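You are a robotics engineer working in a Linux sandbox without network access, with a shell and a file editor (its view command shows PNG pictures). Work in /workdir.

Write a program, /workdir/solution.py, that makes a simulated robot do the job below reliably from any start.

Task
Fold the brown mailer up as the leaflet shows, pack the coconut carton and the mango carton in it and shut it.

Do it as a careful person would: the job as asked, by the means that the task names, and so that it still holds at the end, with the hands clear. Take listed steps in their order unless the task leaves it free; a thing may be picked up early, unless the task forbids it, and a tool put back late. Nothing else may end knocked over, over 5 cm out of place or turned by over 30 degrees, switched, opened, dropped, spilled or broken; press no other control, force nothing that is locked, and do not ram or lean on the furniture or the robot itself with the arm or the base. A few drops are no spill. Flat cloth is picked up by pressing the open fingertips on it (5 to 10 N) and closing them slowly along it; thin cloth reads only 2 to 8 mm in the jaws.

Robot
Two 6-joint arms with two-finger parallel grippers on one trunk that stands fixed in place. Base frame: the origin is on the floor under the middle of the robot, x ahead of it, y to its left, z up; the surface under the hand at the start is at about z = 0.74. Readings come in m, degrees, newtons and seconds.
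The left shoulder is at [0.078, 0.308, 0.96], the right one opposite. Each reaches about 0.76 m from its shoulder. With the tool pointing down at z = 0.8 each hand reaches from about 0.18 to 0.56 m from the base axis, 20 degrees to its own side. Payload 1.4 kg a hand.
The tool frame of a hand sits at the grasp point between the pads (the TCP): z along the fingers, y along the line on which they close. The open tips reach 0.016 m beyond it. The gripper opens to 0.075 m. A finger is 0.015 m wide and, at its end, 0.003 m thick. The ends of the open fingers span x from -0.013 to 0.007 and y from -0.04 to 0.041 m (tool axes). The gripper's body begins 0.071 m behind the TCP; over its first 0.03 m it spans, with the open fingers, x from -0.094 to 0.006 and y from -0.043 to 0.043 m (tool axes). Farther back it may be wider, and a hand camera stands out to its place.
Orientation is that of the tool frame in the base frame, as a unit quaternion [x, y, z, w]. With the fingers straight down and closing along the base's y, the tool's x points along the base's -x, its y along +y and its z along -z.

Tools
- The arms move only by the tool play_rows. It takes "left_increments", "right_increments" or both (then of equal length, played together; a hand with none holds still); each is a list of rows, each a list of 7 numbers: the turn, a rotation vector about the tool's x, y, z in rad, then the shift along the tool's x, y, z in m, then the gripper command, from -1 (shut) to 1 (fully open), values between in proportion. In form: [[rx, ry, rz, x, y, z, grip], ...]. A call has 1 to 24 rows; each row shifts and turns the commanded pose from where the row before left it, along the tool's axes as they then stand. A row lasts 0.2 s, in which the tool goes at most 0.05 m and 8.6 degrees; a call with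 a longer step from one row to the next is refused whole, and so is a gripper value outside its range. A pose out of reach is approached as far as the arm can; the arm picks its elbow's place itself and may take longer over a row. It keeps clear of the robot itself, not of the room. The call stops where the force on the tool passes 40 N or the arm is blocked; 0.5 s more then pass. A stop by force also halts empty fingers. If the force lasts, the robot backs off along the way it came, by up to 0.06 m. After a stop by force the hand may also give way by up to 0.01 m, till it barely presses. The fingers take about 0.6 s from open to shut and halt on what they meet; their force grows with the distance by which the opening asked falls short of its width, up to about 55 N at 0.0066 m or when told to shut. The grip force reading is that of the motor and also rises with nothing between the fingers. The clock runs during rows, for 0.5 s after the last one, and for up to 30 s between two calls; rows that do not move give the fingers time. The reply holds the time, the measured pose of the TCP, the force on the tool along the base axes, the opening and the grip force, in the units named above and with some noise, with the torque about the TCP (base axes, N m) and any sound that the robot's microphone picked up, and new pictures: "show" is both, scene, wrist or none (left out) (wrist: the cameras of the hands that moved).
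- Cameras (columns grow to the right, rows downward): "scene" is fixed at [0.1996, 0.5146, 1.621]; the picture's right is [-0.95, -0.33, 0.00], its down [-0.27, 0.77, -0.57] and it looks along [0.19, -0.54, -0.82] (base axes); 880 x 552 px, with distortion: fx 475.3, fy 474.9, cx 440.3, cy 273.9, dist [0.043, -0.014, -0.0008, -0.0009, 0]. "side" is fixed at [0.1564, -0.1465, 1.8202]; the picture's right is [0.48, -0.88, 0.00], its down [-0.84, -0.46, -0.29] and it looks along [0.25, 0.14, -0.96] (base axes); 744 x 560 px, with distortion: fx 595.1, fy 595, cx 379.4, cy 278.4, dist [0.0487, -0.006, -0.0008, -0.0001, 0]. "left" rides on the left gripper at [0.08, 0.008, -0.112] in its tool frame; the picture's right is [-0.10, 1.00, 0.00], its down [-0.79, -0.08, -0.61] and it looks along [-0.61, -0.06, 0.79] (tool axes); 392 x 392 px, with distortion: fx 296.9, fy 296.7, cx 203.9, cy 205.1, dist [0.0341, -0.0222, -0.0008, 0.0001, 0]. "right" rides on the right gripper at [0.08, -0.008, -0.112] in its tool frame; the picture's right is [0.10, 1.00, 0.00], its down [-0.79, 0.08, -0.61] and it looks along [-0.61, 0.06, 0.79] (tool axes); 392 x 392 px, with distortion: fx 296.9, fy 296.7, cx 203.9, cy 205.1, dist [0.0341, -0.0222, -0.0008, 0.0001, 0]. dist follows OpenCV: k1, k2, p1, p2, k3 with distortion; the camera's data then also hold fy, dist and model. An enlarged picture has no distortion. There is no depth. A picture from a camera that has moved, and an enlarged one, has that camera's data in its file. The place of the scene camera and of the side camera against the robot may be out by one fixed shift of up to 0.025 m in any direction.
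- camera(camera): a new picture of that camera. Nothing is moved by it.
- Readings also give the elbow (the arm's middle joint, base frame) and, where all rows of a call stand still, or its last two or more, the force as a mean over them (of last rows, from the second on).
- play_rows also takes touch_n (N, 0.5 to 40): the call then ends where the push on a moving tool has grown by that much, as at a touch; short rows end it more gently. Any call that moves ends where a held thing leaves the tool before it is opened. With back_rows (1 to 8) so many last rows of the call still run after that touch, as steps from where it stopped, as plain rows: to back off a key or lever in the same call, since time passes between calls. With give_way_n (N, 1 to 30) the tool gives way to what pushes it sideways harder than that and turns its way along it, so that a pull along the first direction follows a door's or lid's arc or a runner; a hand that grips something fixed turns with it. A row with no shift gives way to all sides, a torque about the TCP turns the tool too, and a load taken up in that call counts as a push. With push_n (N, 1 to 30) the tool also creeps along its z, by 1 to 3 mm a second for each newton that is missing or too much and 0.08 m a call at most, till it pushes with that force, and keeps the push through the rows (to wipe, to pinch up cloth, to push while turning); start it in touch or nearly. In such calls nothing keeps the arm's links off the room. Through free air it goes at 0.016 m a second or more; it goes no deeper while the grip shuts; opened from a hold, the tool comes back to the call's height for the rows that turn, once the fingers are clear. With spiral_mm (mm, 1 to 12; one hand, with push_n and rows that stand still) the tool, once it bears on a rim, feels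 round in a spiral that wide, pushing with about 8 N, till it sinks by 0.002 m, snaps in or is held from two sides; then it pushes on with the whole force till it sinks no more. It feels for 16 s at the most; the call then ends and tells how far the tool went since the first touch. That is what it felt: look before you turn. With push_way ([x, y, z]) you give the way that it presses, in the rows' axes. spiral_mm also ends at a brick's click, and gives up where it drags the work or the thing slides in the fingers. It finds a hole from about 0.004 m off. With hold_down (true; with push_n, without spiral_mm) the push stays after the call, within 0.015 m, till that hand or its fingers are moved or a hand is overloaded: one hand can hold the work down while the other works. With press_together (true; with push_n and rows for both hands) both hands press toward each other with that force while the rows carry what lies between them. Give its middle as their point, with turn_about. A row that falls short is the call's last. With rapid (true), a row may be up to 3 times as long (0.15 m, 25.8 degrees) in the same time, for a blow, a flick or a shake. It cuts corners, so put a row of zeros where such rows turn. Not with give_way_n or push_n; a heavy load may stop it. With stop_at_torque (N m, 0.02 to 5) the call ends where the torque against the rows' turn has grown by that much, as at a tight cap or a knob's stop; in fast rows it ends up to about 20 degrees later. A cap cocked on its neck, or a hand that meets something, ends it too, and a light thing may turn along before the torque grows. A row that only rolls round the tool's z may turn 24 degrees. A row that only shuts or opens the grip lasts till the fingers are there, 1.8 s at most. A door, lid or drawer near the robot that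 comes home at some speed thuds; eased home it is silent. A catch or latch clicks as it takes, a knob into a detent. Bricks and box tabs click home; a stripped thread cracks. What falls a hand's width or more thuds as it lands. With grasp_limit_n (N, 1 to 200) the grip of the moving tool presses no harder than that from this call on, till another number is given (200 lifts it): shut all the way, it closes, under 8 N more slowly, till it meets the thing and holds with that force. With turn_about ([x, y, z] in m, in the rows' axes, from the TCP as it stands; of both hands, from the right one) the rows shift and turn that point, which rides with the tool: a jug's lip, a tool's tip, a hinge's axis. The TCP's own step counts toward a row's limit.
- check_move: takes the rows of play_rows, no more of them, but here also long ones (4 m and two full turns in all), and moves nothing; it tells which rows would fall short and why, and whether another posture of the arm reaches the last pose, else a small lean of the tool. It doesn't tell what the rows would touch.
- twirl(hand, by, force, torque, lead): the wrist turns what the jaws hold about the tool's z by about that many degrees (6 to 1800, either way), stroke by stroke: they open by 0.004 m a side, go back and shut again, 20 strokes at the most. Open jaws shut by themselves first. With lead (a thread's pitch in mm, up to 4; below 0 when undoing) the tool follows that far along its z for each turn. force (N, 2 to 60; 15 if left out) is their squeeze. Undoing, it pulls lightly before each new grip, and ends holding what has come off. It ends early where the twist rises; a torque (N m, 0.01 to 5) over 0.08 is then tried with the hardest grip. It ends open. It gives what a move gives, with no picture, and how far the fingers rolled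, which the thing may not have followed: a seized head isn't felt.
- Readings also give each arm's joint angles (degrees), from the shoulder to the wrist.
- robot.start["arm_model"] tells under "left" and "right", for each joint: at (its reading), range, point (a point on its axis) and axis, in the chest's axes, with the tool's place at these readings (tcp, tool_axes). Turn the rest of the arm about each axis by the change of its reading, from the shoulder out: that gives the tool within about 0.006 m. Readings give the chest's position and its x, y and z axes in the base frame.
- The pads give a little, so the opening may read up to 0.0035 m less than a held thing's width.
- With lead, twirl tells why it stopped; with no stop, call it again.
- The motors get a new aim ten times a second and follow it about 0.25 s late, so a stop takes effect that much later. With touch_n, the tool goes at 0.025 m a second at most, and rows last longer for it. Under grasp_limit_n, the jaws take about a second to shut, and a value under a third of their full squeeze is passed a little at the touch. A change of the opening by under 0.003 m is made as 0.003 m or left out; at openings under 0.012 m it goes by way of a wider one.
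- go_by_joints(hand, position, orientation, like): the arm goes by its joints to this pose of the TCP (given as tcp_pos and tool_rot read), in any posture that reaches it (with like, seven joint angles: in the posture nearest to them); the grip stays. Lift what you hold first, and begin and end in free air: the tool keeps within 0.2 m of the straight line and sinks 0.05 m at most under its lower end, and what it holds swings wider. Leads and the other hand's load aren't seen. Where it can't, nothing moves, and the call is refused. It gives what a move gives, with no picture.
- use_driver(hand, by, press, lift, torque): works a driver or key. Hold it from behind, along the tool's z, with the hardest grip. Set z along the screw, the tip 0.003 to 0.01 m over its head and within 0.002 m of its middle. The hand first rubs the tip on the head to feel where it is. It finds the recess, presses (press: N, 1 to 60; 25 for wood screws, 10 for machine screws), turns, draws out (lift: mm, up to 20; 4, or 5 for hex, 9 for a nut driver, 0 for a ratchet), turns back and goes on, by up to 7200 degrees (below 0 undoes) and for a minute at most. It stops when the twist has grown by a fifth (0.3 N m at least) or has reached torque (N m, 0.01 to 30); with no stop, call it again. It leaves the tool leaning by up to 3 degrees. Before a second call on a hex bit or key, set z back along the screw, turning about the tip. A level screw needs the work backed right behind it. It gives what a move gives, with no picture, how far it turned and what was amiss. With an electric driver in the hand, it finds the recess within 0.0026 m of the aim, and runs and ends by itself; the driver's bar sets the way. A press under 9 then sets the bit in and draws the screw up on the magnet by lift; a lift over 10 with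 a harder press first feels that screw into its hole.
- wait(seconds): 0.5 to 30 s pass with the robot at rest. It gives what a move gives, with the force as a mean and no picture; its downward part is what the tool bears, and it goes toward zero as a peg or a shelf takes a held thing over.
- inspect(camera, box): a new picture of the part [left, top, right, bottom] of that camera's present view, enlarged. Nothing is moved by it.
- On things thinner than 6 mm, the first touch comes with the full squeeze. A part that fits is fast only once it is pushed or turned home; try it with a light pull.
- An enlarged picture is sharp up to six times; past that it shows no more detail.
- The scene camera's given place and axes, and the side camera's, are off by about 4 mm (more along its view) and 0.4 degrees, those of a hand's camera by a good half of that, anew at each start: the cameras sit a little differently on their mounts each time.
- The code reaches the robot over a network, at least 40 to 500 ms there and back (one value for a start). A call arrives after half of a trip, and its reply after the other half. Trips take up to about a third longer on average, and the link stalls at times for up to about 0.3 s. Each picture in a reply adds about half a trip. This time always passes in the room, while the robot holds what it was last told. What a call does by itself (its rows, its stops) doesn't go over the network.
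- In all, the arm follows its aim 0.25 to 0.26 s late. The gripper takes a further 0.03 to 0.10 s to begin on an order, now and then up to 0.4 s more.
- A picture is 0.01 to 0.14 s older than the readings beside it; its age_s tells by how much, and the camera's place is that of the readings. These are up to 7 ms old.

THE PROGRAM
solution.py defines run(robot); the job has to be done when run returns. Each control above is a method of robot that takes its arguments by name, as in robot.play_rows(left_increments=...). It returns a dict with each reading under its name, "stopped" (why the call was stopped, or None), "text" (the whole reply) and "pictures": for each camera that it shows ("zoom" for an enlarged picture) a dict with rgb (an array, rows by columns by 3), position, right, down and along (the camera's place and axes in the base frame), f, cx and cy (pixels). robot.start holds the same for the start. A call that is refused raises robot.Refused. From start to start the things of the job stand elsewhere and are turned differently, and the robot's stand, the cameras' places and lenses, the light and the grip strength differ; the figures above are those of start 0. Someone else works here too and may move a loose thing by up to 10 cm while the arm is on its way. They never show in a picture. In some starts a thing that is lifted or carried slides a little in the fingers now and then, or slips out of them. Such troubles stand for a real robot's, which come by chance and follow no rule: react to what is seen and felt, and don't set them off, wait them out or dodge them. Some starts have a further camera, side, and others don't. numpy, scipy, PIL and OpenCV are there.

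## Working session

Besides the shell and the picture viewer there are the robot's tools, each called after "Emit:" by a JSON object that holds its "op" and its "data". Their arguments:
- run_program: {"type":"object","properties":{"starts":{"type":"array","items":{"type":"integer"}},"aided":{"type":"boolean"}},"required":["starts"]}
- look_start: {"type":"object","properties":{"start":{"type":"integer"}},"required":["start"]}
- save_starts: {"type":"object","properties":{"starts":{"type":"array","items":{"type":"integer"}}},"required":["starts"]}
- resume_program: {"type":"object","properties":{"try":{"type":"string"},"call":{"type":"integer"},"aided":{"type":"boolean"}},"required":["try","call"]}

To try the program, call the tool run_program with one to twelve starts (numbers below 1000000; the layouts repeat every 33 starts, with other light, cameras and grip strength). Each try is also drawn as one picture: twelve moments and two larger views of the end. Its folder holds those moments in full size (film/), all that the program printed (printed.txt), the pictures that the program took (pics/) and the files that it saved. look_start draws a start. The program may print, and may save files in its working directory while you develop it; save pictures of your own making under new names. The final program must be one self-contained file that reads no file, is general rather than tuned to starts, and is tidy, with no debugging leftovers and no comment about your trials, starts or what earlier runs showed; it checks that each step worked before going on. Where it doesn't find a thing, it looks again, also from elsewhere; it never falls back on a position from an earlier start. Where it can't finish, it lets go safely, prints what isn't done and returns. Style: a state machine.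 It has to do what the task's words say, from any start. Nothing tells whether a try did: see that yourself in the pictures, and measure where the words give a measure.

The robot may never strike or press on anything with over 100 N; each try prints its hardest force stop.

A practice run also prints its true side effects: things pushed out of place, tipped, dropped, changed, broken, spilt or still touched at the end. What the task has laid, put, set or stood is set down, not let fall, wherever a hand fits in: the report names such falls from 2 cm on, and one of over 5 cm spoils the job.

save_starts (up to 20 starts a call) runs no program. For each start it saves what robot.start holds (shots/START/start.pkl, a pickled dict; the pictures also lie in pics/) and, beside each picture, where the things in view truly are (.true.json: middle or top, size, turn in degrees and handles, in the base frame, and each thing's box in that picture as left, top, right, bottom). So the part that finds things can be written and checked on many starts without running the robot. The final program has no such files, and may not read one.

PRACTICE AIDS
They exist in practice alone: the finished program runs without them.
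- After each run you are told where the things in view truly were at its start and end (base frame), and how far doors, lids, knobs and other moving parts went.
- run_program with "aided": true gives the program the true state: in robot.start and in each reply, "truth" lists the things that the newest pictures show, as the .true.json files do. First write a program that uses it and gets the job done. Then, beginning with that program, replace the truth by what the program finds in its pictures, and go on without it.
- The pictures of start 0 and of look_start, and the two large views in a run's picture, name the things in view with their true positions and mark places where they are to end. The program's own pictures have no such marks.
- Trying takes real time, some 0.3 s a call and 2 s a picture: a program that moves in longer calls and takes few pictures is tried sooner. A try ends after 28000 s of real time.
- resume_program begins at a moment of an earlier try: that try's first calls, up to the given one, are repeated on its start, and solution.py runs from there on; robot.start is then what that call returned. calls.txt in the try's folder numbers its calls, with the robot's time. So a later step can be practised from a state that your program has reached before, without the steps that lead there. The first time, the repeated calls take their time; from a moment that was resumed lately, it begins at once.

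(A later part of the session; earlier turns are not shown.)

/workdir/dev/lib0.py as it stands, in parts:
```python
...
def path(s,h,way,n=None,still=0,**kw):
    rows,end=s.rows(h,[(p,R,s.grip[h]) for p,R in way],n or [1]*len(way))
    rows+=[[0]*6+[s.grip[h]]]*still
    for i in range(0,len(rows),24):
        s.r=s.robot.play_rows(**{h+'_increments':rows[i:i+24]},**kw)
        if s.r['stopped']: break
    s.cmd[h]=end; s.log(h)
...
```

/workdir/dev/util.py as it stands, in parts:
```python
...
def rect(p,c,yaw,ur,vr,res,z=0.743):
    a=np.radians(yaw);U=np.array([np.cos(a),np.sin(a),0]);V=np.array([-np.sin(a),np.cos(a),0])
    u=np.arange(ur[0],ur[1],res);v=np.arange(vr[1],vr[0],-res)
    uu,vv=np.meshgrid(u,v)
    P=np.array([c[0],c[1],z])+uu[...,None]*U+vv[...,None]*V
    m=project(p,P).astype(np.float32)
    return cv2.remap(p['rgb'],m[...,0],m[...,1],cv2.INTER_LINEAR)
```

View /tmp/a.png

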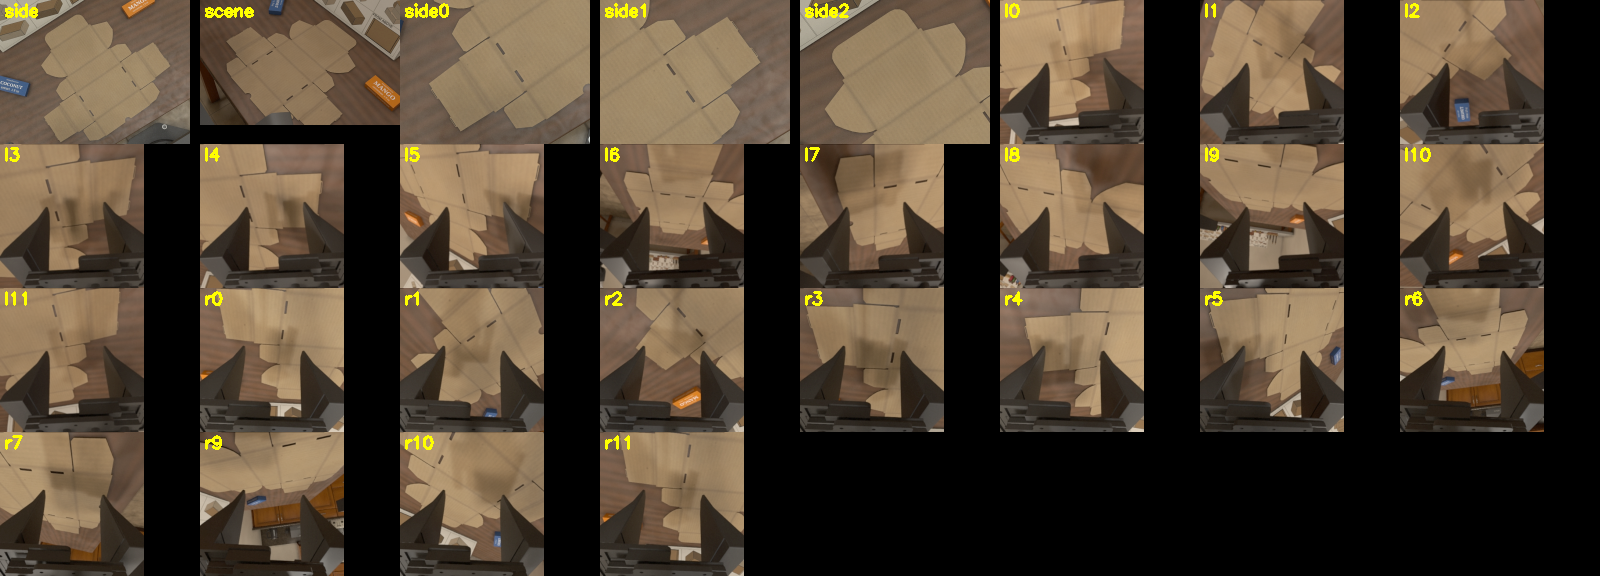

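```bash
cd /workdir; ls; ls runs dev; cat dev/lib0.py
```

```text
dev
pics
runs
shots
solution.py
start0
dev:
last.sh
lib0.py
model.py
sheet.py
util.py

runs:
003_start0
004_start0
005_start0
006_start0
007_start0
008_start0
009_start0
010_start0
011_start0
012_start0
013_start20
013_start32
import numpy as np, cv2, pickle, json, time
from scipy.spatial.transform import Rotation as Rot
np.set_printoptions(precision=4,suppress=True,linewidth=170)
DOWN=np.array([[-1.,0,0],[0,1,0],[0,0,-1]])
def Rz(a): return Rot.from_euler('z',a,degrees=True).as_matrix()
def Ry(a): return Rot.from_euler('y',a,degrees=True).as_matrix()
def Rx(a): return Rot.from_euler('x',a,degrees=True).as_matrix()
class Rig:
    def __init__(s,robot):
        s.robot=robot; s.r=robot.start; s.out={}
        s.cmd={h:s.pose(h) for h in('left','right')}
        s.grip={h:s.r[h+'_finger_gap']/0.075*2-1 for h in('left','right')}
    def pose(s,h): return np.array(s.r[h+'_tcp_pos']),Rot.from_quat(s.r[h+'_tool_rot']).as_matrix()
    def rows(s,h,way,n):
        p,R=s.cmd[h]; rows=[]
        for (p1,R1,g),k in zip(way,n):
            p0,R0=p,R; rv=Rot.from_matrix(R0.T@R1).as_rotvec()
            for i in range(1,k+1):
                q=p0+(p1-p0)*i/k; Q=R0@Rot.from_rotvec(rv*i/k).as_matrix()
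                rows.append([*map(float,rv/k),*map(float,R.T@(q-p)),float(g)]); p,R=q,Q
        return rows,(p,R)
    def go(s,h,p=None,R=None,g=None,step=0.04,still=0,**kw):
        p0,R0=s.cmd[h]
        p=p0 if p is None else np.array(p,float); R=R0 if R is None else R
        if g is not None: s.grip[h]=g
        n=max(1,int(np.ceil(max(np.linalg.norm(p-p0)/step,Rot.from_matrix(R0.T@R).magnitude()/0.14))))
        rows,end=s.rows(h,[(p,R,s.grip[h])],[n])
        rows+=[[0]*6+[s.grip[h]]]*still
        for i in range(0,len(rows),24):
            s.r=s.robot.play_rows(**{h+'_increments':rows[i:i+24]},**kw)
            if s.r['stopped']: break
        s.cmd[h]=end
        s.log(h)
        return s.r['stopped']
    def log(s,h):
        p,R=s.pose(h);pc,Rc=s.cmd[h]
        B=getattr(s,'B',None); M=B.R.T if B else np.eye(3); tip=p+R[:,2]*0.016
        f=lambda v,n=0:' '.join(f'{x:.{n}f}' for x in v)
        say(f"{s.r['time_s']:.0f}s {h[0]} tip",f(M@(tip-(B.c if B else 0))*1000,1),'| e',f(M@(p-pc)*1000),'| F',f(M@s.r[h+'_contact_force']),'| g',round(s.r[h+'_finger_gap']*1000,1),'STOP' if s.r['stopped'] else '',angles(s.r))
    def zoom(s,name,cam,P,half):
        p=s.robot.start['pictures'][cam] if 'pictures' in s.robot.start and cam in s.robot.start['pictures'] else s.cams[cam]
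        c=project(p,P); w=half*p['f']/((np.array(P)-p['position'])@p['along'])
        H,W=p['rgb'].shape[:2]
        box=[max(0,c[0]-w),max(0,c[1]-w*H/W),min(W,c[0]+w),min(H,c[1]+w*H/W)]
        r=s.robot.inspect(camera=cam,box=[int(b) for b in box])
        s.out[name]=dict(r['pictures']['zoom'],left=s.pose('left'),right_=s.pose('right'),truth=r.get('truth'))
        return r
    def save(s): pickle.dump(s.out,open('out.pkl','wb'))
def project(p,P):
    P=np.asarray(P,float)
    d=P-np.asarray(p['position'])
    x=d@np.asarray(p['right']);y=d@np.asarray(p['down']);z=d@np.asarray(p['along'])
    x=x/z;y=y/z
    if 'dist' in p:
        k1,k2,p1,p2,k3=p['dist'];r2=x*x+y*y
        s=1+k1*r2+k2*r2*r2+k3*r2**3
        x,y=x*s+2*p1*x*y+p2*(r2+2*x*x),y*s+p1*(r2+2*y*y)+2*p2*x*y
    return np.stack([p['f']*x+p['cx'],p.get('fy',p['f'])*y+p['cy']],-1)
def unit(v): v=np.array(v,float); return v/np.linalg.norm(v)
def tool(z,x):
    z=unit(z); x=unit(np.array(x)-z*(z@np.array(x))); return np.stack([x,np.cross(z,x),z],1)
class Frame:
    def __init__(s,c,yaw): s.c=np.array([c[0],c[1],0.74]); s.R=Rz(yaw)
    def __call__(s,u,v,z): return s.c+s.R@np.array([u,v,z])/1000
    def d(s,u,v,z): return s.R@np.array([u,v,z],float)
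def tcp(tip,R,off=(0,0,0.016)): return np.array(tip)-R@np.array(off)
def truth(r): return {t['name'].replace('brown mailer','m'):t for t in r.get('truth') or []}
def angles(r):
    t=truth(r); m=t.get('m')
    return ('[%d %d %d %d/%d] '%(*np.round(np.array(m['centre'])*1000),m['yaw'],m['tilt']) if m else '')+' '.join(f"{''.join(w[:2] for w in k.split()[1:])}={v['now']:.0f}" for k,v in sorted(t.items()) if 'now' in v and abs(v['now'])>0.9)
def path(s,h,way,n=None,still=0,**kw):
    rows,end=s.rows(h,[(p,R,s.grip[h]) for p,R in way],n or [1]*len(way))
    rows+=[[0]*6+[s.grip[h]]]*still
    for i in range(0,len(rows),24):
        s.r=s.robot.play_rows(**{h+'_increments':rows[i:i+24]},**kw)
        if s.r['stopped']: break
    s.cmd[h]=end; s.log(h)
def touch(s,h,d,f=4):
    p0,R=s.cmd[h]; d=np.array(d,float)
    st=s.go(h,p0+d,step=0.005,touch_n=f)
    if st:
        e=unit(d); s.cmd[h]=(p0+e*((s.pose(h)[0]-p0)@e),R)
    return st

def say(*a):
    with open('log.txt','a') as f: print(*a,file=f)
SIDE={'left':1,'right':-1}
LIM=np.array([[-148,173],[-88,118],[2,175],[-88,88],[2,178],[-118,118]],float)
def ik(h,p,R):
    """joint angles in degrees and the least room to a limit (negative: out of reach)"""
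    sg=SIDE[h]
    W=np.asarray(p)-R@np.array([0.044,0,0.1657])-[0.06,0.3*sg,0.96]
    a=np.arctan2(W[1],W[0]); e=np.array([np.cos(a),np.sin(a),0]); l=np.array([-e[1],e[0],0]); z=R[:,2]
    pitch=np.arctan2(z@e,z[2])%(2*np.pi); n=e*np.sin(pitch)+np.array([0,0,np.cos(pitch)])
    q5=np.degrees(np.arcsin(np.clip(z@l,-1,1)))
    x0=np.cross(l,n); y0=np.cross(z,x0)
    q6=np.degrees(np.arctan2(R[:,0]@y0,R[:,0]@x0))
    J=W-0.074*n; r=J@e-0.02; d=np.hypot(r,J[2]); a1,a2=0.264,0.2522
    c=(d*d-a1*a1-a2*a2)/(2*a1*a2); el=np.arccos(np.clip(c,-1,1))
    q2=np.degrees(np.arctan2(r,J[2])-np.arctan2(a2*np.sin(el),a1+a2*np.cos(el)))
    q3=np.degrees(el)+13.77
    q=np.array([-sg*np.degrees(a),q2,q3,np.degrees(pitch)-q2-q3,90+q5,q6])
    room=min((q-LIM[:,0]).min(),(LIM[:,1]-q).min(),np.degrees(el) if c<1 else (a1+a2-d)*1000)
    return q,room
```

```bash
cd /workdir; cat dev/model.py; cat dev/util.py dev/sheet.py dev/last.sh; cat solution.py | tail -60
```

```text
"""offline geometry: hand, arm, card; viewer"""
import numpy as np, cv2
from scipy.spatial import ConvexHull, cKDTree
from scipy.spatial.transform import Rotation as Rot
exec(open('/workdir/dev/lib0.py').read())
def box(x,y,z): return np.array([[a,b,c] for a in x for b in y for c in z],float)
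def cyl(p,q,r,n=10):
    p,q=np.array(p,float),np.array(q,float); d=unit(q-p); a=unit(np.cross(d,[.3,.5,.81])); b=np.cross(d,a)
    ring=[r*(a*np.cos(t)+b*np.sin(t)) for t in np.arange(n)*2*np.pi/n]
    return np.array([c+k for c in(p,q) for k in ring])
FING=[(0,-5,3),(8,-13,4),(30,-36,8),(42,-50,14),(60,-76,22),(68,-94,25),(78,-94,25)]
def hand_parts(gap,h='left'):
    P={}
    for sg in(1,-1):
        for i,(a,b) in enumerate(zip(FING,FING[1:])):
            P['f%+d_%d'%(sg,i)]=np.array([[x,sg*(gap/2+y),16-s] for s,lo,th in(a,b) for x in(lo,6.5) for y in(0,th)],float)
    P['body']=box((-94,6),(-46,46),(-101,-62))
    P['motor']=cyl((-44,0,-101),(-44,0,-200),31)
    P['plug']=box((-98,-70),(-15,15),(-135,-105))
    P['cam']=box((76,104),np.array((-14,14))+8*SIDE[h],(-138,-108))
    P['stalk']=cyl((-15,0,-135),(85,8*SIDE[h],-125),6,6)
    return {k:v/1000 for k,v in P.items()}
def arm_parts(h,p,R,gap):
    P={k:p+v@R.T for k,v in hand_parts(gap,h).items()}
    q,room=ik(h,p,R); sg=SIDE[h]
    a=np.radians(-sg*q[0]); e=np.array([np.cos(a),np.sin(a),0]); l=np.array([-e[1],e[0],0]); Z=np.array([0,0,1.])
    d=lambda ang: e*np.sin(np.radians(ang))+Z*np.cos(np.radians(ang))
    S=np.array([0.06,0.3*sg,0.96])+0.02*e; E=S+0.264*d(q[1]); J=E+0.2522*d(q[1]+q[2]-13.77)
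    n=d(q[1]+q[2]+q[3]); W=J+0.074*n; a5=d(q[1]+q[2]+q[3]-90)
    P['upper']=cyl(S,E,0.038); P['fore']=cyl(E,J,0.036); P['j4']=cyl(J-l*0.036,J+l*0.036,0.036)
    P['j5']=cyl(W+a5*0.03,W+a5*0.10,0.032); P['j45']=cyl(J,W+a5*0.06,0.03)
    return P
T=2.6
def mir(pts): return [(-x,y) for x,y in pts]
# name: parent, hinge point, axis, outline (flat, mm)
def panels():
    D={'base':(None,None,None,[(-93,-56.5),(93,-56.5),(93,56.5),(-93,56.5)]),
    'front':('base',(0,-56.5),(-1,0),[(-91,-56.5),(-91,-120),(91,-120),(91,-56.5)]),
    'back':('base',(0,56.5),(1,0),[(-91,56.5),(91,56.5),(91,119.5),(-91,119.5)]),
    'lid':('back',(0,119.5),(1,0),[(-83,119.5),(83,119.5),(83,229),(-83,229)]),
    'tuck':('lid',(0,229),(1,0),[(-78,229),(78,229),(78,266),(72,280),(58,286),(-58,286),(-72,280),(-78,266)])}
    for n,sg in(('R',1),('L',-1)):
        f=(lambda p:p) if sg>0 else mir
        D['out'+n]=('base',(93*sg,0),(0,-sg),f([(93,-58),(156.5,-58),(156.5,58),(93,58)]))
        D['top'+n]=('out'+n,(156.5*sg,0),(0,-sg),f([(156.5,-54),(163,-54),(163,54),(156.5,54)]))
        D['in'+n]=('top'+n,(163*sg,0),(0,-sg),f([(163,-54),(224.5,-51),(224.5,51),(163,54)]))
        D['fe'+n]=('front',(89.5*sg,0),(0,-sg),f([(89.5,-60),(89.5,-118),(118,-116),(142.5,-101),(142.5,-64),(139,-60)]))
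        D['be'+n]=('back',(89.5*sg,0),(0,-sg),f([(89.5,60),(139,60),(142.5,64),(142.5,101),(118,116),(89.5,118)]))
        D['w'+n]=('lid',(82*sg,0),(0,-sg),f([(82,122),(96,125),(110,134),(124,149),(136.5,169),(136.5,204),(82,223)]))
    return D
PAN=panels()
def card_frames(ang):
    F={}
    for n,(par,hp,ax,_) in PAN.items():
        if par is None: F[n]=(np.eye(3),np.zeros(3)); continue
        Rp,tp=F[par]; c=np.array([*hp,T/2]); Q=Rot.from_rotvec(np.radians(ang.get(n,0))*np.array([*ax,0.])).as_matrix()
        F[n]=(Rp@Q,tp+Rp@(c-Q@c))
    return F
def card_parts(B,ang):
    F=card_frames(ang); out={}
    for n,(_,_,_,o) in PAN.items():
        R,t=F[n]; P=np.array([[x,y,z] for x,y in o for z in(0,T)])@R.T+t
        out[n]=B.c+P@B.R.T/1000
    return out
def sep(A,B,it=60):
    """distance between two convex point sets (0 if they overlap)"""
    w=A.mean(0)-B.mean(0); S=[]
    for _ in range(it):
        s=A[np.argmin(A@w)]-B[np.argmax(B@w)]
        nw=np.linalg.norm(w)
        if S and nw*nw-w@s<1e-5*nw: return nw
        S.append(s); M=np.array(S)
        from scipy.optimize import nnls
        x,_=nnls(np.vstack([M.T,np.ones(len(M))]),np.array([0,0,0,1.])); x/=x.sum(); w=x@M
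        S=[p for p,k in zip(S,x) if k>1e-9]
        if np.linalg.norm(w)<1e-5: return 0.
    return np.linalg.norm(w)
def clearance(P,Q,lim=0.03):
    res=[]
    cb=lambda A:(A.min(0),A.max(0))
    PB={k:cb(v) for k,v in P.items()};QB={k:cb(v) for k,v in Q.items()}
    for a,A in P.items():
        for b,Bq in Q.items():
            if np.linalg.norm(np.maximum(0,np.maximum(PB[a][0]-QB[b][1],QB[b][0]-PB[a][1])))>lim: continue
            d=sep(A,Bq)
            if d<lim: res.append((round(d*1000),a,b))
    return sorted(res)
def render(groups,centre,az,el,size=420,half=0.22):
    az,el=np.radians([az,el]); f=-np.array([np.cos(az)*np.cos(el),np.sin(az)*np.cos(el),np.sin(el)])
    r=unit(np.cross(f,[0,0,1])); d=np.cross(f,r); M=np.stack([r,d,f])
    im=np.full((size,size,3),235,np.uint8); zb=np.full((size,size),1e9); idb=np.full((size,size),-1); k=0
    for parts,col in groups:
        for name,P in parts.items():
            k+=1; Q=(P-centre)@M.T; Q[:,:2]=Q[:,:2]/half*size/2+size/2
            H=ConvexHull(P,qhull_options='QJ')
            for tri,eq in zip(H.simplices,H.equations):
                nn=M@eq[:3]
                if nn[2]>-1e-3: continue
                t=Q[tri]; x0,y0=np.maximum(t[:,:2].min(0).astype(int),0); x1,y1=np.minimum(t[:,:2].max(0).astype(int)+2,size)
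                if x1<=x0 or y1<=y0: continue
                m=np.zeros((y1-y0,x1-x0),np.uint8); cv2.fillConvexPoly(m,np.round((t[:,:2]-[x0,y0])*8).astype(np.int32),1,shift=3)
                yy,xx=np.mgrid[y0:y1,x0:x1]; sc=half*2/size
                z=np.clip(t[0,2]-((xx-t[0,0])*nn[0]+(yy-t[0,1])*nn[1])*sc/nn[2],t[:,2].min(),t[:,2].max())
                w=(m>0)&(z<zb[y0:y1,x0:x1]); zb[y0:y1,x0:x1][w]=z[w]; idb[y0:y1,x0:x1][w]=k if name[0]!='f' or name[1] not in '+-' else 1000+ord(name[1])
                im[y0:y1,x0:x1][w]=np.array(col)*(0.45+0.55*abs(nn@unit([.3,.6,.75])))
    e=(idb!=np.roll(idb,1,0))|(idb!=np.roll(idb,1,1)); im[e]=0
    return im
def view(B,ang,hands,views=((200,35),(180,0),(90,0)),size=380,half=0.2,cz=60):
    g=[(card_parts(B,ang),(90,170,230))]+[(arm_parts(h,*v),(230,150,120) if h=='left' else (130,220,130)) for h,v in hands.items()]
    return np.hstack([render(g,B(0,0,cz),a,e,size,half) for a,e in views])
import numpy as np, cv2, pickle, json, glob
def project(p,P):
    P=np.asarray(P,float)
    d=P-np.asarray(p['position'])
    x=d@np.asarray(p['right']);y=d@np.asarray(p['down']);z=d@np.asarray(p['along'])
    x=x/z;y=y/z
    if 'dist' in p:
        k1,k2,p1,p2,k3=p['dist'];r2=x*x+y*y
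        s=1+k1*r2+k2*r2*r2+k3*r2**3
        x,y=x*s+2*p1*x*y+p2*(r2+2*x*x),y*s+p1*(r2+2*y*y)+2*p2*x*y
    return np.stack([p['f']*x+p['cx'],p.get('fy',p['f'])*y+p['cy']],-1)
def rect(p,c,yaw,ur,vr,res,z=0.743):
    a=np.radians(yaw);U=np.array([np.cos(a),np.sin(a),0]);V=np.array([-np.sin(a),np.cos(a),0])
    u=np.arange(ur[0],ur[1],res);v=np.arange(vr[1],vr[0],-res)
    uu,vv=np.meshgrid(u,v)
    P=np.array([c[0],c[1],z])+uu[...,None]*U+vv[...,None]*V
    m=project(p,P).astype(np.float32)
    return cv2.remap(p['rgb'],m[...,0],m[...,1],cv2.INTER_LINEAR)
import sys,pickle,cv2,numpy as np,glob
run=sorted(glob.glob('/workdir/runs/*'))[-1] if sys.argv[1]=='-' else glob.glob('/workdir/runs/%s*'%sys.argv[1])[0]
o=pickle.load(open(run+'/out.pkl','rb'))
cols=int(sys.argv[2]); W=int(sys.argv[3]); keys=sys.argv[4:] or list(o)
H=int(W*0.72); ims=[]
for k in keys:
    im=o[k]['rgb']; sc=min(W/im.shape[1],H/im.shape[0]); im=cv2.resize(im,None,fx=sc,fy=sc,interpolation=cv2.INTER_AREA)
    im=(255*(im/255.)**0.75).astype(np.uint8)
    c=np.zeros((H,W,3),np.uint8); c[:im.shape[0],:im.shape[1]]=im[:H,:W]
    cv2.putText(c,k,(4,16),0,0.55,(255,255,0),2); ims.append(c)
while len(ims)%cols: ims.append(np.zeros((H,W,3),np.uint8))
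cv2.imwrite('/tmp/a.png',np.vstack([np.hstack(ims[i:i+cols]) for i in range(0,len(ims),cols)])[:,:,::-1])
#!/bin/bash
d=$(ls -d /workdir/runs/* | tail -1); echo $d; cat $d/log.txt | tail -${1:-60} | cut -c1-200
    z=unit(z); x=unit(np.array(x)-z*(z@np.array(x))); return np.stack([x,np.cross(z,x),z],1)
class Frame:
    def __init__(s,c,yaw): s.c=np.array([c[0],c[1],0.74]); s.R=Rz(yaw)
    def __call__(s,u,v,z): return s.c+s.R@np.array([u,v,z])/1000
    def d(s,u,v,z): return s.R@np.array([u,v,z],float)
def tcp(tip,R,off=(0,0,0.016)): return np.array(tip)-R@np.array(off)
def truth(r): return {t['name'].replace('brown mailer','m'):t for t in r.get('truth') or []}
def angles(r):
    t=truth(r); m=t.get('m')
    return ('[%d %d %d %d/%d] '%(*np.round(np.array(m['centre'])*1000),m['yaw'],m['tilt']) if m else '')+' '.join(f"{''.join(w[:2] for w in k.split()[1:])}={v['now']:.0f}" for k,v in sorted(t.items()) if 'now' in v and abs(v['now'])>0.9)
def path(s,h,way,n=None,still=0,**kw):
    rows,end=s.rows(h,[(p,R,s.grip[h]) for p,R in way],n or [1]*len(way))
    rows+=[[0]*6+[s.grip[h]]]*still
    for i in range(0,len(rows),24):
        s.r=s.robot.play_rows(**{h+'_increments':rows[i:i+24]},**kw)
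        if s.r['stopped']: break
    s.cmd[h]=end; s.log(h)
def touch(s,h,d,f=4):
    p0,R=s.cmd[h]; d=np.array(d,float)
    st=s.go(h,p0+d,step=0.005,touch_n=f)
    if st:
        e=unit(d); s.cmd[h]=(p0+e*((s.pose(h)[0]-p0)@e),R)
    return st

def say(*a):
    with open('log.txt','a') as f: print(*a,file=f)
SIDE={'left':1,'right':-1}
LIM=np.array([[-148,173],[-88,118],[2,175],[-88,88],[2,178],[-118,118]],float)
def ik(h,p,R):
    """joint angles in degrees and the least room to a limit (negative: out of reach)"""
    sg=SIDE[h]
    W=np.asarray(p)-R@np.array([0.044,0,0.1657])-[0.06,0.3*sg,0.96]
    a=np.arctan2(W[1],W[0]); e=np.array([np.cos(a),np.sin(a),0]); l=np.array([-e[1],e[0],0]); z=R[:,2]
    pitch=np.arctan2(z@e,z[2])%(2*np.pi); n=e*np.sin(pitch)+np.array([0,0,np.cos(pitch)])
    q5=np.degrees(np.arcsin(np.clip(z@l,-1,1)))
    x0=np.cross(l,n); y0=np.cross(z,x0)
    q6=np.degrees(np.arctan2(R[:,0]@y0,R[:,0]@x0))
    J=W-0.074*n; r=J@e-0.02; d=np.hypot(r,J[2]); a1,a2=0.264,0.2522
    c=(d*d-a1*a1-a2*a2)/(2*a1*a2); el=np.arccos(np.clip(c,-1,1))
    q2=np.degrees(np.arctan2(r,J[2])-np.arctan2(a2*np.sin(el),a1+a2*np.cos(el)))
    q3=np.degrees(el)+13.77
    q=np.array([-sg*np.degrees(a),q2,q3,np.degrees(pitch)-q2-q3,90+q5,q6])
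    room=min((q-LIM[:,0]).min(),(LIM[:,1]-q).min(),np.degrees(el) if c<1 else (a1+a2-d)*1000)
    return q,room
def run(robot):
    s=Rig(robot)
    m=truth(robot.start)['m']; B=s.B=Frame(m['centre'],m['yaw'])
    s.go('left',[0.3,0.42,0.95],DOWN); s.go('right',[0.3,-0.42,0.95],DOWN)
    for cam in('side','scene'):
        s.zoom(cam,cam,B(0,80,0),0.33)
    for k,(u,v) in enumerate([(-120,0),(120,0),(0,190)]): s.zoom('side%d'%k,'side',B(u,v,0),0.17)
    for h,sg in (('left',-1),('right',1)):
        for k,(u,v,z,lu,lv,yaw) in enumerate([(110,0,130,0,0,0),(110,0,130,0,0,50),(110,-20,120,0,0,-50),(120,-10,50,0,0,0),(160,-20,60,.3,0,0),(170,0,70,.8,0,0),
              (170,0,90,.6,0,80),(90,-70,60,.4,-.3,80),(120,100,70,.3,.2,80),(120,60,100,1.0,0,80),(20,-30,110,0,-.3,30),(110,0,130,0,0,0)]):
            R=tool(B.d(-sg*lu,-lv,-1),B.d(sg*np.sin(np.radians(yaw)),-np.cos(np.radians(yaw)),0)); p=tcp(B(sg*u,v,z),R)
            if ik(h,p,R)[1]<3: say('skip',h,k); continue
            s.go(h,p,R,still=3,show='wrist')
            s.out[h[0]+str(k)]=dict(s.r['pictures'][h],pose=s.pose(h),q=s.r[h+'_joint angles'])
        s.go(h,[0.3,-0.42*sg,0.95],DOWN)
    s.save()
```

View /workdir/start0/pics/000_scene.png

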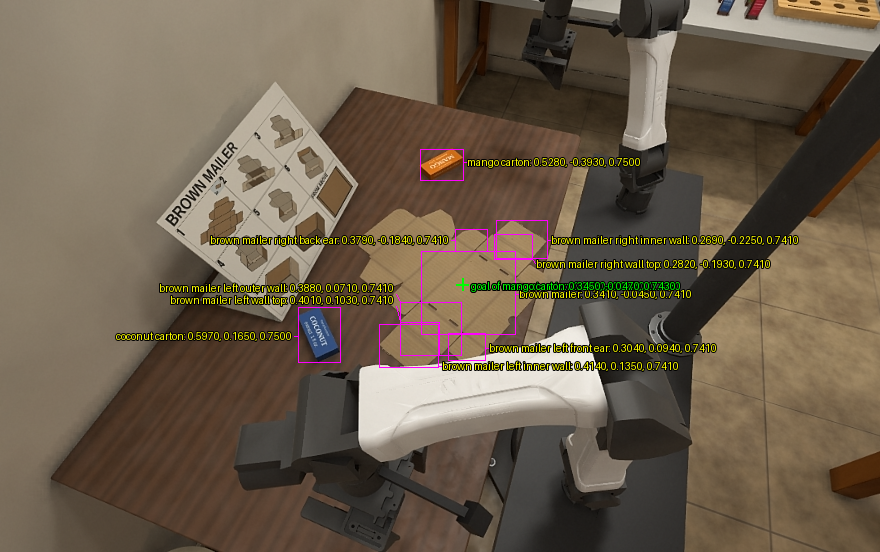

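```bash
cd /workdir; python dev/sheet.py 013_start32 6 300; python - <<'E'
import pickle
o=pickle.load(open('runs/013_start32/out.pkl','rb'))
for k,v in o.items(): print(k,v['rgb'].shape,[a for a in v if a!='rgb'] if k in('side','l0') else '')
print(o['side']['truth'])
E
```

```text
side (564, 744, 3) ['position', 'right', 'down', 'along', 'f', 'cx', 'cy', 'age_s', 'left', 'right_', 'truth']
scene (548, 880, 3) 
side0 (564, 744, 3) 
side1 (564, 744, 3) 
side2 (564, 744, 3) 
l0 (392, 392, 3) ['position', 'right', 'down', 'along', 'f', 'cx', 'cy', 'fy', 'dist', 'model', 'age_s', 'pose', 'q']
l1 (392, 392, 3) 
l2 (392, 392, 3) 
l3 (392, 392, 3) 
l4 (392, 392, 3) 
l5 (392, 392, 3) 
l6 (392, 392, 3) 
l7 (392, 392, 3) 
l8 (392, 392, 3) 
l9 (392, 392, 3) 
l10 (392, 392, 3) 
l11 (392, 392, 3) 
r0 (392, 392, 3) 
r1 (392, 392, 3) 
r2 (392, 392, 3) 
r3 (392, 392, 3) 
r4 (392, 392, 3) 
r5 (392, 392, 3) 
r6 (392, 392, 3) 
r7 (392, 392, 3) 
r8 (392, 392, 3) 
r9 (392, 392, 3) 
r10 (392, 392, 3) 
r11 (392, 392, 3) 
[{'name': 'brown mailer', 'centre': [0.347, -0.007, 0.741], 'size': [0.186, 0.113, 0.003], 'yaw': -97.0, 'tilt': 0, 'foot_top_z': [0.74, 0.743]}, {'name': 'coconut carton', 'centre': [0.411, 0.362, 0.75], 'size': [0.108, 0.046, 0.021], 'yaw': -127.0, 'tilt': 0, 'foot_top_z': [0.74, 0.761]}, {'name': 'brown mailer inside', 'top': [0.351, -0.007, 0.743], 'size': [0.142, 0.086], 'yaw': -97.0}, {'name': 'mango carton', 'centre': [0.432, -0.413, 0.75], 'size': [0.108, 0.046, 0.021], 'yaw': 156.0, 'tilt': 0, 'foot_top_z': [0.74, 0.761]}, {'name': 'brown mailer right inner wall', 'centre': [0.325, -0.2, 0.741], 'handles': [[0.322, -0.223, 0.741]], 'moves': 'turns', 'axis': [-0.99, 0.11, 0.0], 'pivot': [0.329, -0.169, 0.741], 'now': 0.0, 'shut_open': [90.0, 0.0]}, {'name': 'brown mailer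 left inner wall', 'centre': [0.369, 0.186, 0.741], 'handles': [[0.372, 0.209, 0.741]], 'moves': 'turns', 'axis': [0.99, -0.11, 0.0], 'pivot': [0.366, 0.155, 0.741], 'now': 0.0, 'shut_open': [90.0, 0.0]}, {'name': 'brown mailer right wall top', 'centre': [0.329, -0.166, 0.741], 'moves': 'turns', 'axis': [-0.99, 0.11, 0.0], 'pivot': [0.329, -0.162, 0.741], 'now': 0.0, 'shut_open': [90.0, 0.0]}, {'name': 'brown mailer left wall top', 'centre': [0.365, 0.152, 0.741], 'moves': 'turns', 'axis': [0.99, -0.11, 0.0], 'pivot': [0.365, 0.148, 0.741], 'now': 0.0, 'shut_open': [90.0, 0.0]}, {'name': 'brown mailer right outer wall', 'centre': [0.333, -0.131, 0.741], 'moves': 'turns', 'axis': [-0.99, 0.11, 0.0], 'pivot': [0.336, -0.1, 0.741], 'now': -0.0, 'shut_open': [90.0, 0.0]}, {'name': 'brown mailer left front ear', 'centre': [0.274, 0.117, 0.741], 'handles': [[0.28, 0.136, 0.741]], 'moves': 'turns', 'axis': [0.99, -0.11, 0.0], 'pivot': [0.269, 0.093, 0.741], 'now': -0.0, 'shut_open': [90.0, 0.0]}, {'name': 'brown mailer right back ear', 'centre': [0.42, -0.131, 0.741], 'handles': [[0.414, -0.15, 0.741]], 'moves': 'turns', 'axis': [-0.99, 0.11, 0.0], 'pivot': [0.425, -0.106, 0.741], 'now': 0.0, 'shut_open': [90.0, 0.0]}, {'name': 'brown mailer right front ear', 'centre': [0.248, -0.111, 0.741], 'handles': [[0.25, -0.131, 0.741]], 'moves': 'turns', 'axis': [-0.99, 0.11, 0.0], 'pivot': [0.249, -0.086, 0.741], 'now': -0.0, 'shut_open': [90.0, 0.0]}, {'name': 'brown mailer left outer wall', 'centre': [0.361, 0.117, 0.741], 'moves': 'turns', 'axis': [0.99, -0.11, 0.0], 'pivot': [0.358, 0.086, 0.741], 'now': -0.0, 'shut_open': [90.0, 0.0]}, {'name': 'brown mailer right lid wing', 'centre': [0.509, -0.131, 0.741], 'handles': [[0.517, -0.155, 0.741]], 'moves': 'turns', 'axis': [-0.99, 0.11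, 0.0], 'pivot': [0.509, -0.108, 0.741], 'now': 0.0, 'shut_open': [90.0, 0.0]}, {'name': 'brown mailer left back ear', 'centre': [0.446, 0.097, 0.741], 'handles': [[0.445, 0.117, 0.741]], 'moves': 'turns', 'axis': [0.99, -0.11, 0.0], 'pivot': [0.445, 0.072, 0.741], 'now': 0.0, 'shut_open': [90.0, 0.0]}]
```

View /tmp/a.png

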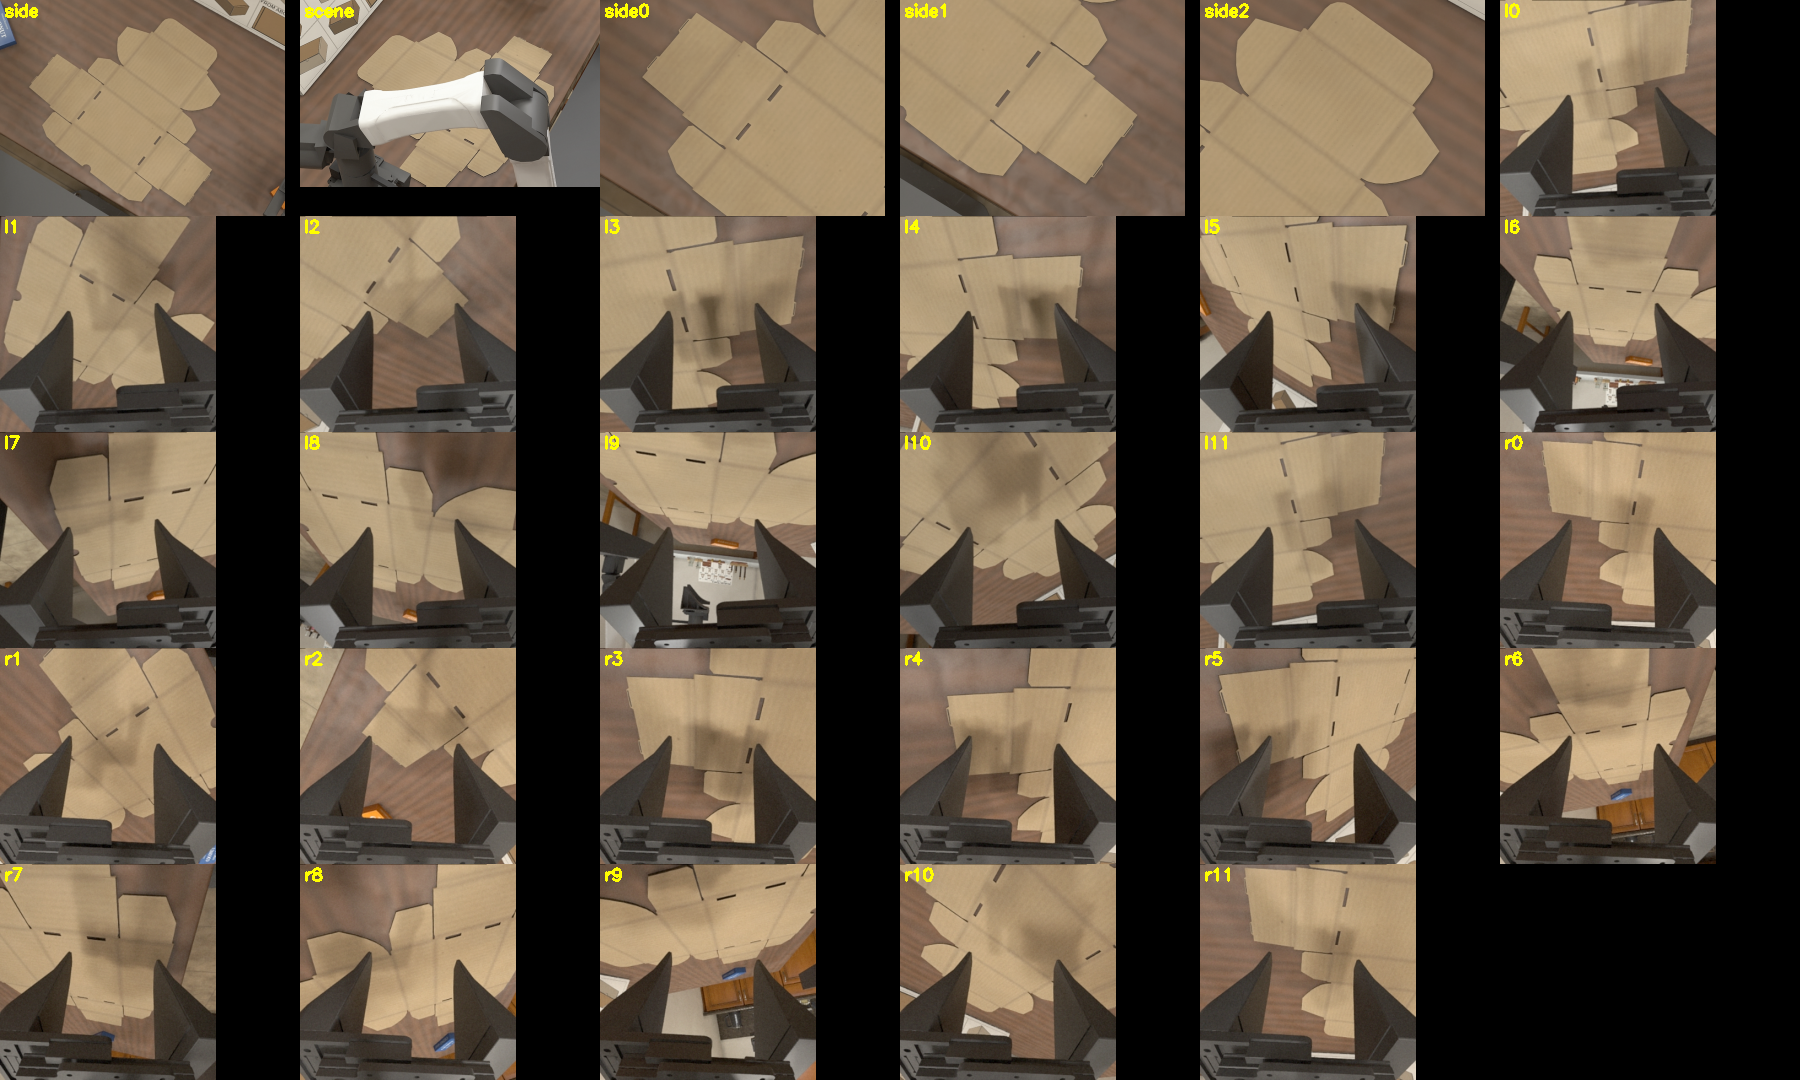

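```bash
cd /workdir; cat > /tmp/r.py <<'E'
import sys; sys.path.insert(0,'dev')
from util import *
o=pickle.load(open('runs/013_start32/out.pkl','rb'))
# hinge truth: pivots
t={x['name']:x for x in o['side']['truth']}
c=[0.347,-0.007]; yaw=-96.6
res=0.00025
ims=[]
A=rect(o['side1'],c,yaw,(0.06,0.24),(-0.13,0.13),res); B=rect(o['side2'],c,yaw,(-0.02,0.16),(0.10,0.30),res)
def grid(im,u0,v1):
    im=cv2.cvtColor(im,cv2.COLOR_RGB2BGR).copy(); im=np.clip(im.astype(float)*1.3,0,255).astype(np.uint8)
    for u in range(-100,300,10):
        x=int((u/1000-u0)/res)
        if 0<=x<im.shape[1]:
            cv2.line(im,(x,0),(x,8),(0,255,255)); 
            if u%20==0: cv2.putText(im,str(u),(x-12,20),0,0.4,(0,255,255))
        for v in range(-130,300,10):
            y=int((v1-v/1000)/res)
            if 0<=y<im.shape[0] and 0<=x<im.shape[1]: im[y,x]=(255,0,0); 
    for v in range(-130,300,10):
        y=int((v1-v/1000)/res)
        if 0<=y<im.shape[0]: cv2.putText(im,str(v),(0,y+4),0,0.4,(0,255,255))
    return im
A=grid(A,0.06,0.13);B=grid(B,-0.02,0.30)
H=A.shape[0]; B=np.vstack([B,np.zeros((H-B.shape[0],B.shape[1],3),np.uint8)])
cv2.imwrite('/tmp/a.png',np.hstack([A,B]))
E
python /tmp/r.py
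```

```text
(no output)
```

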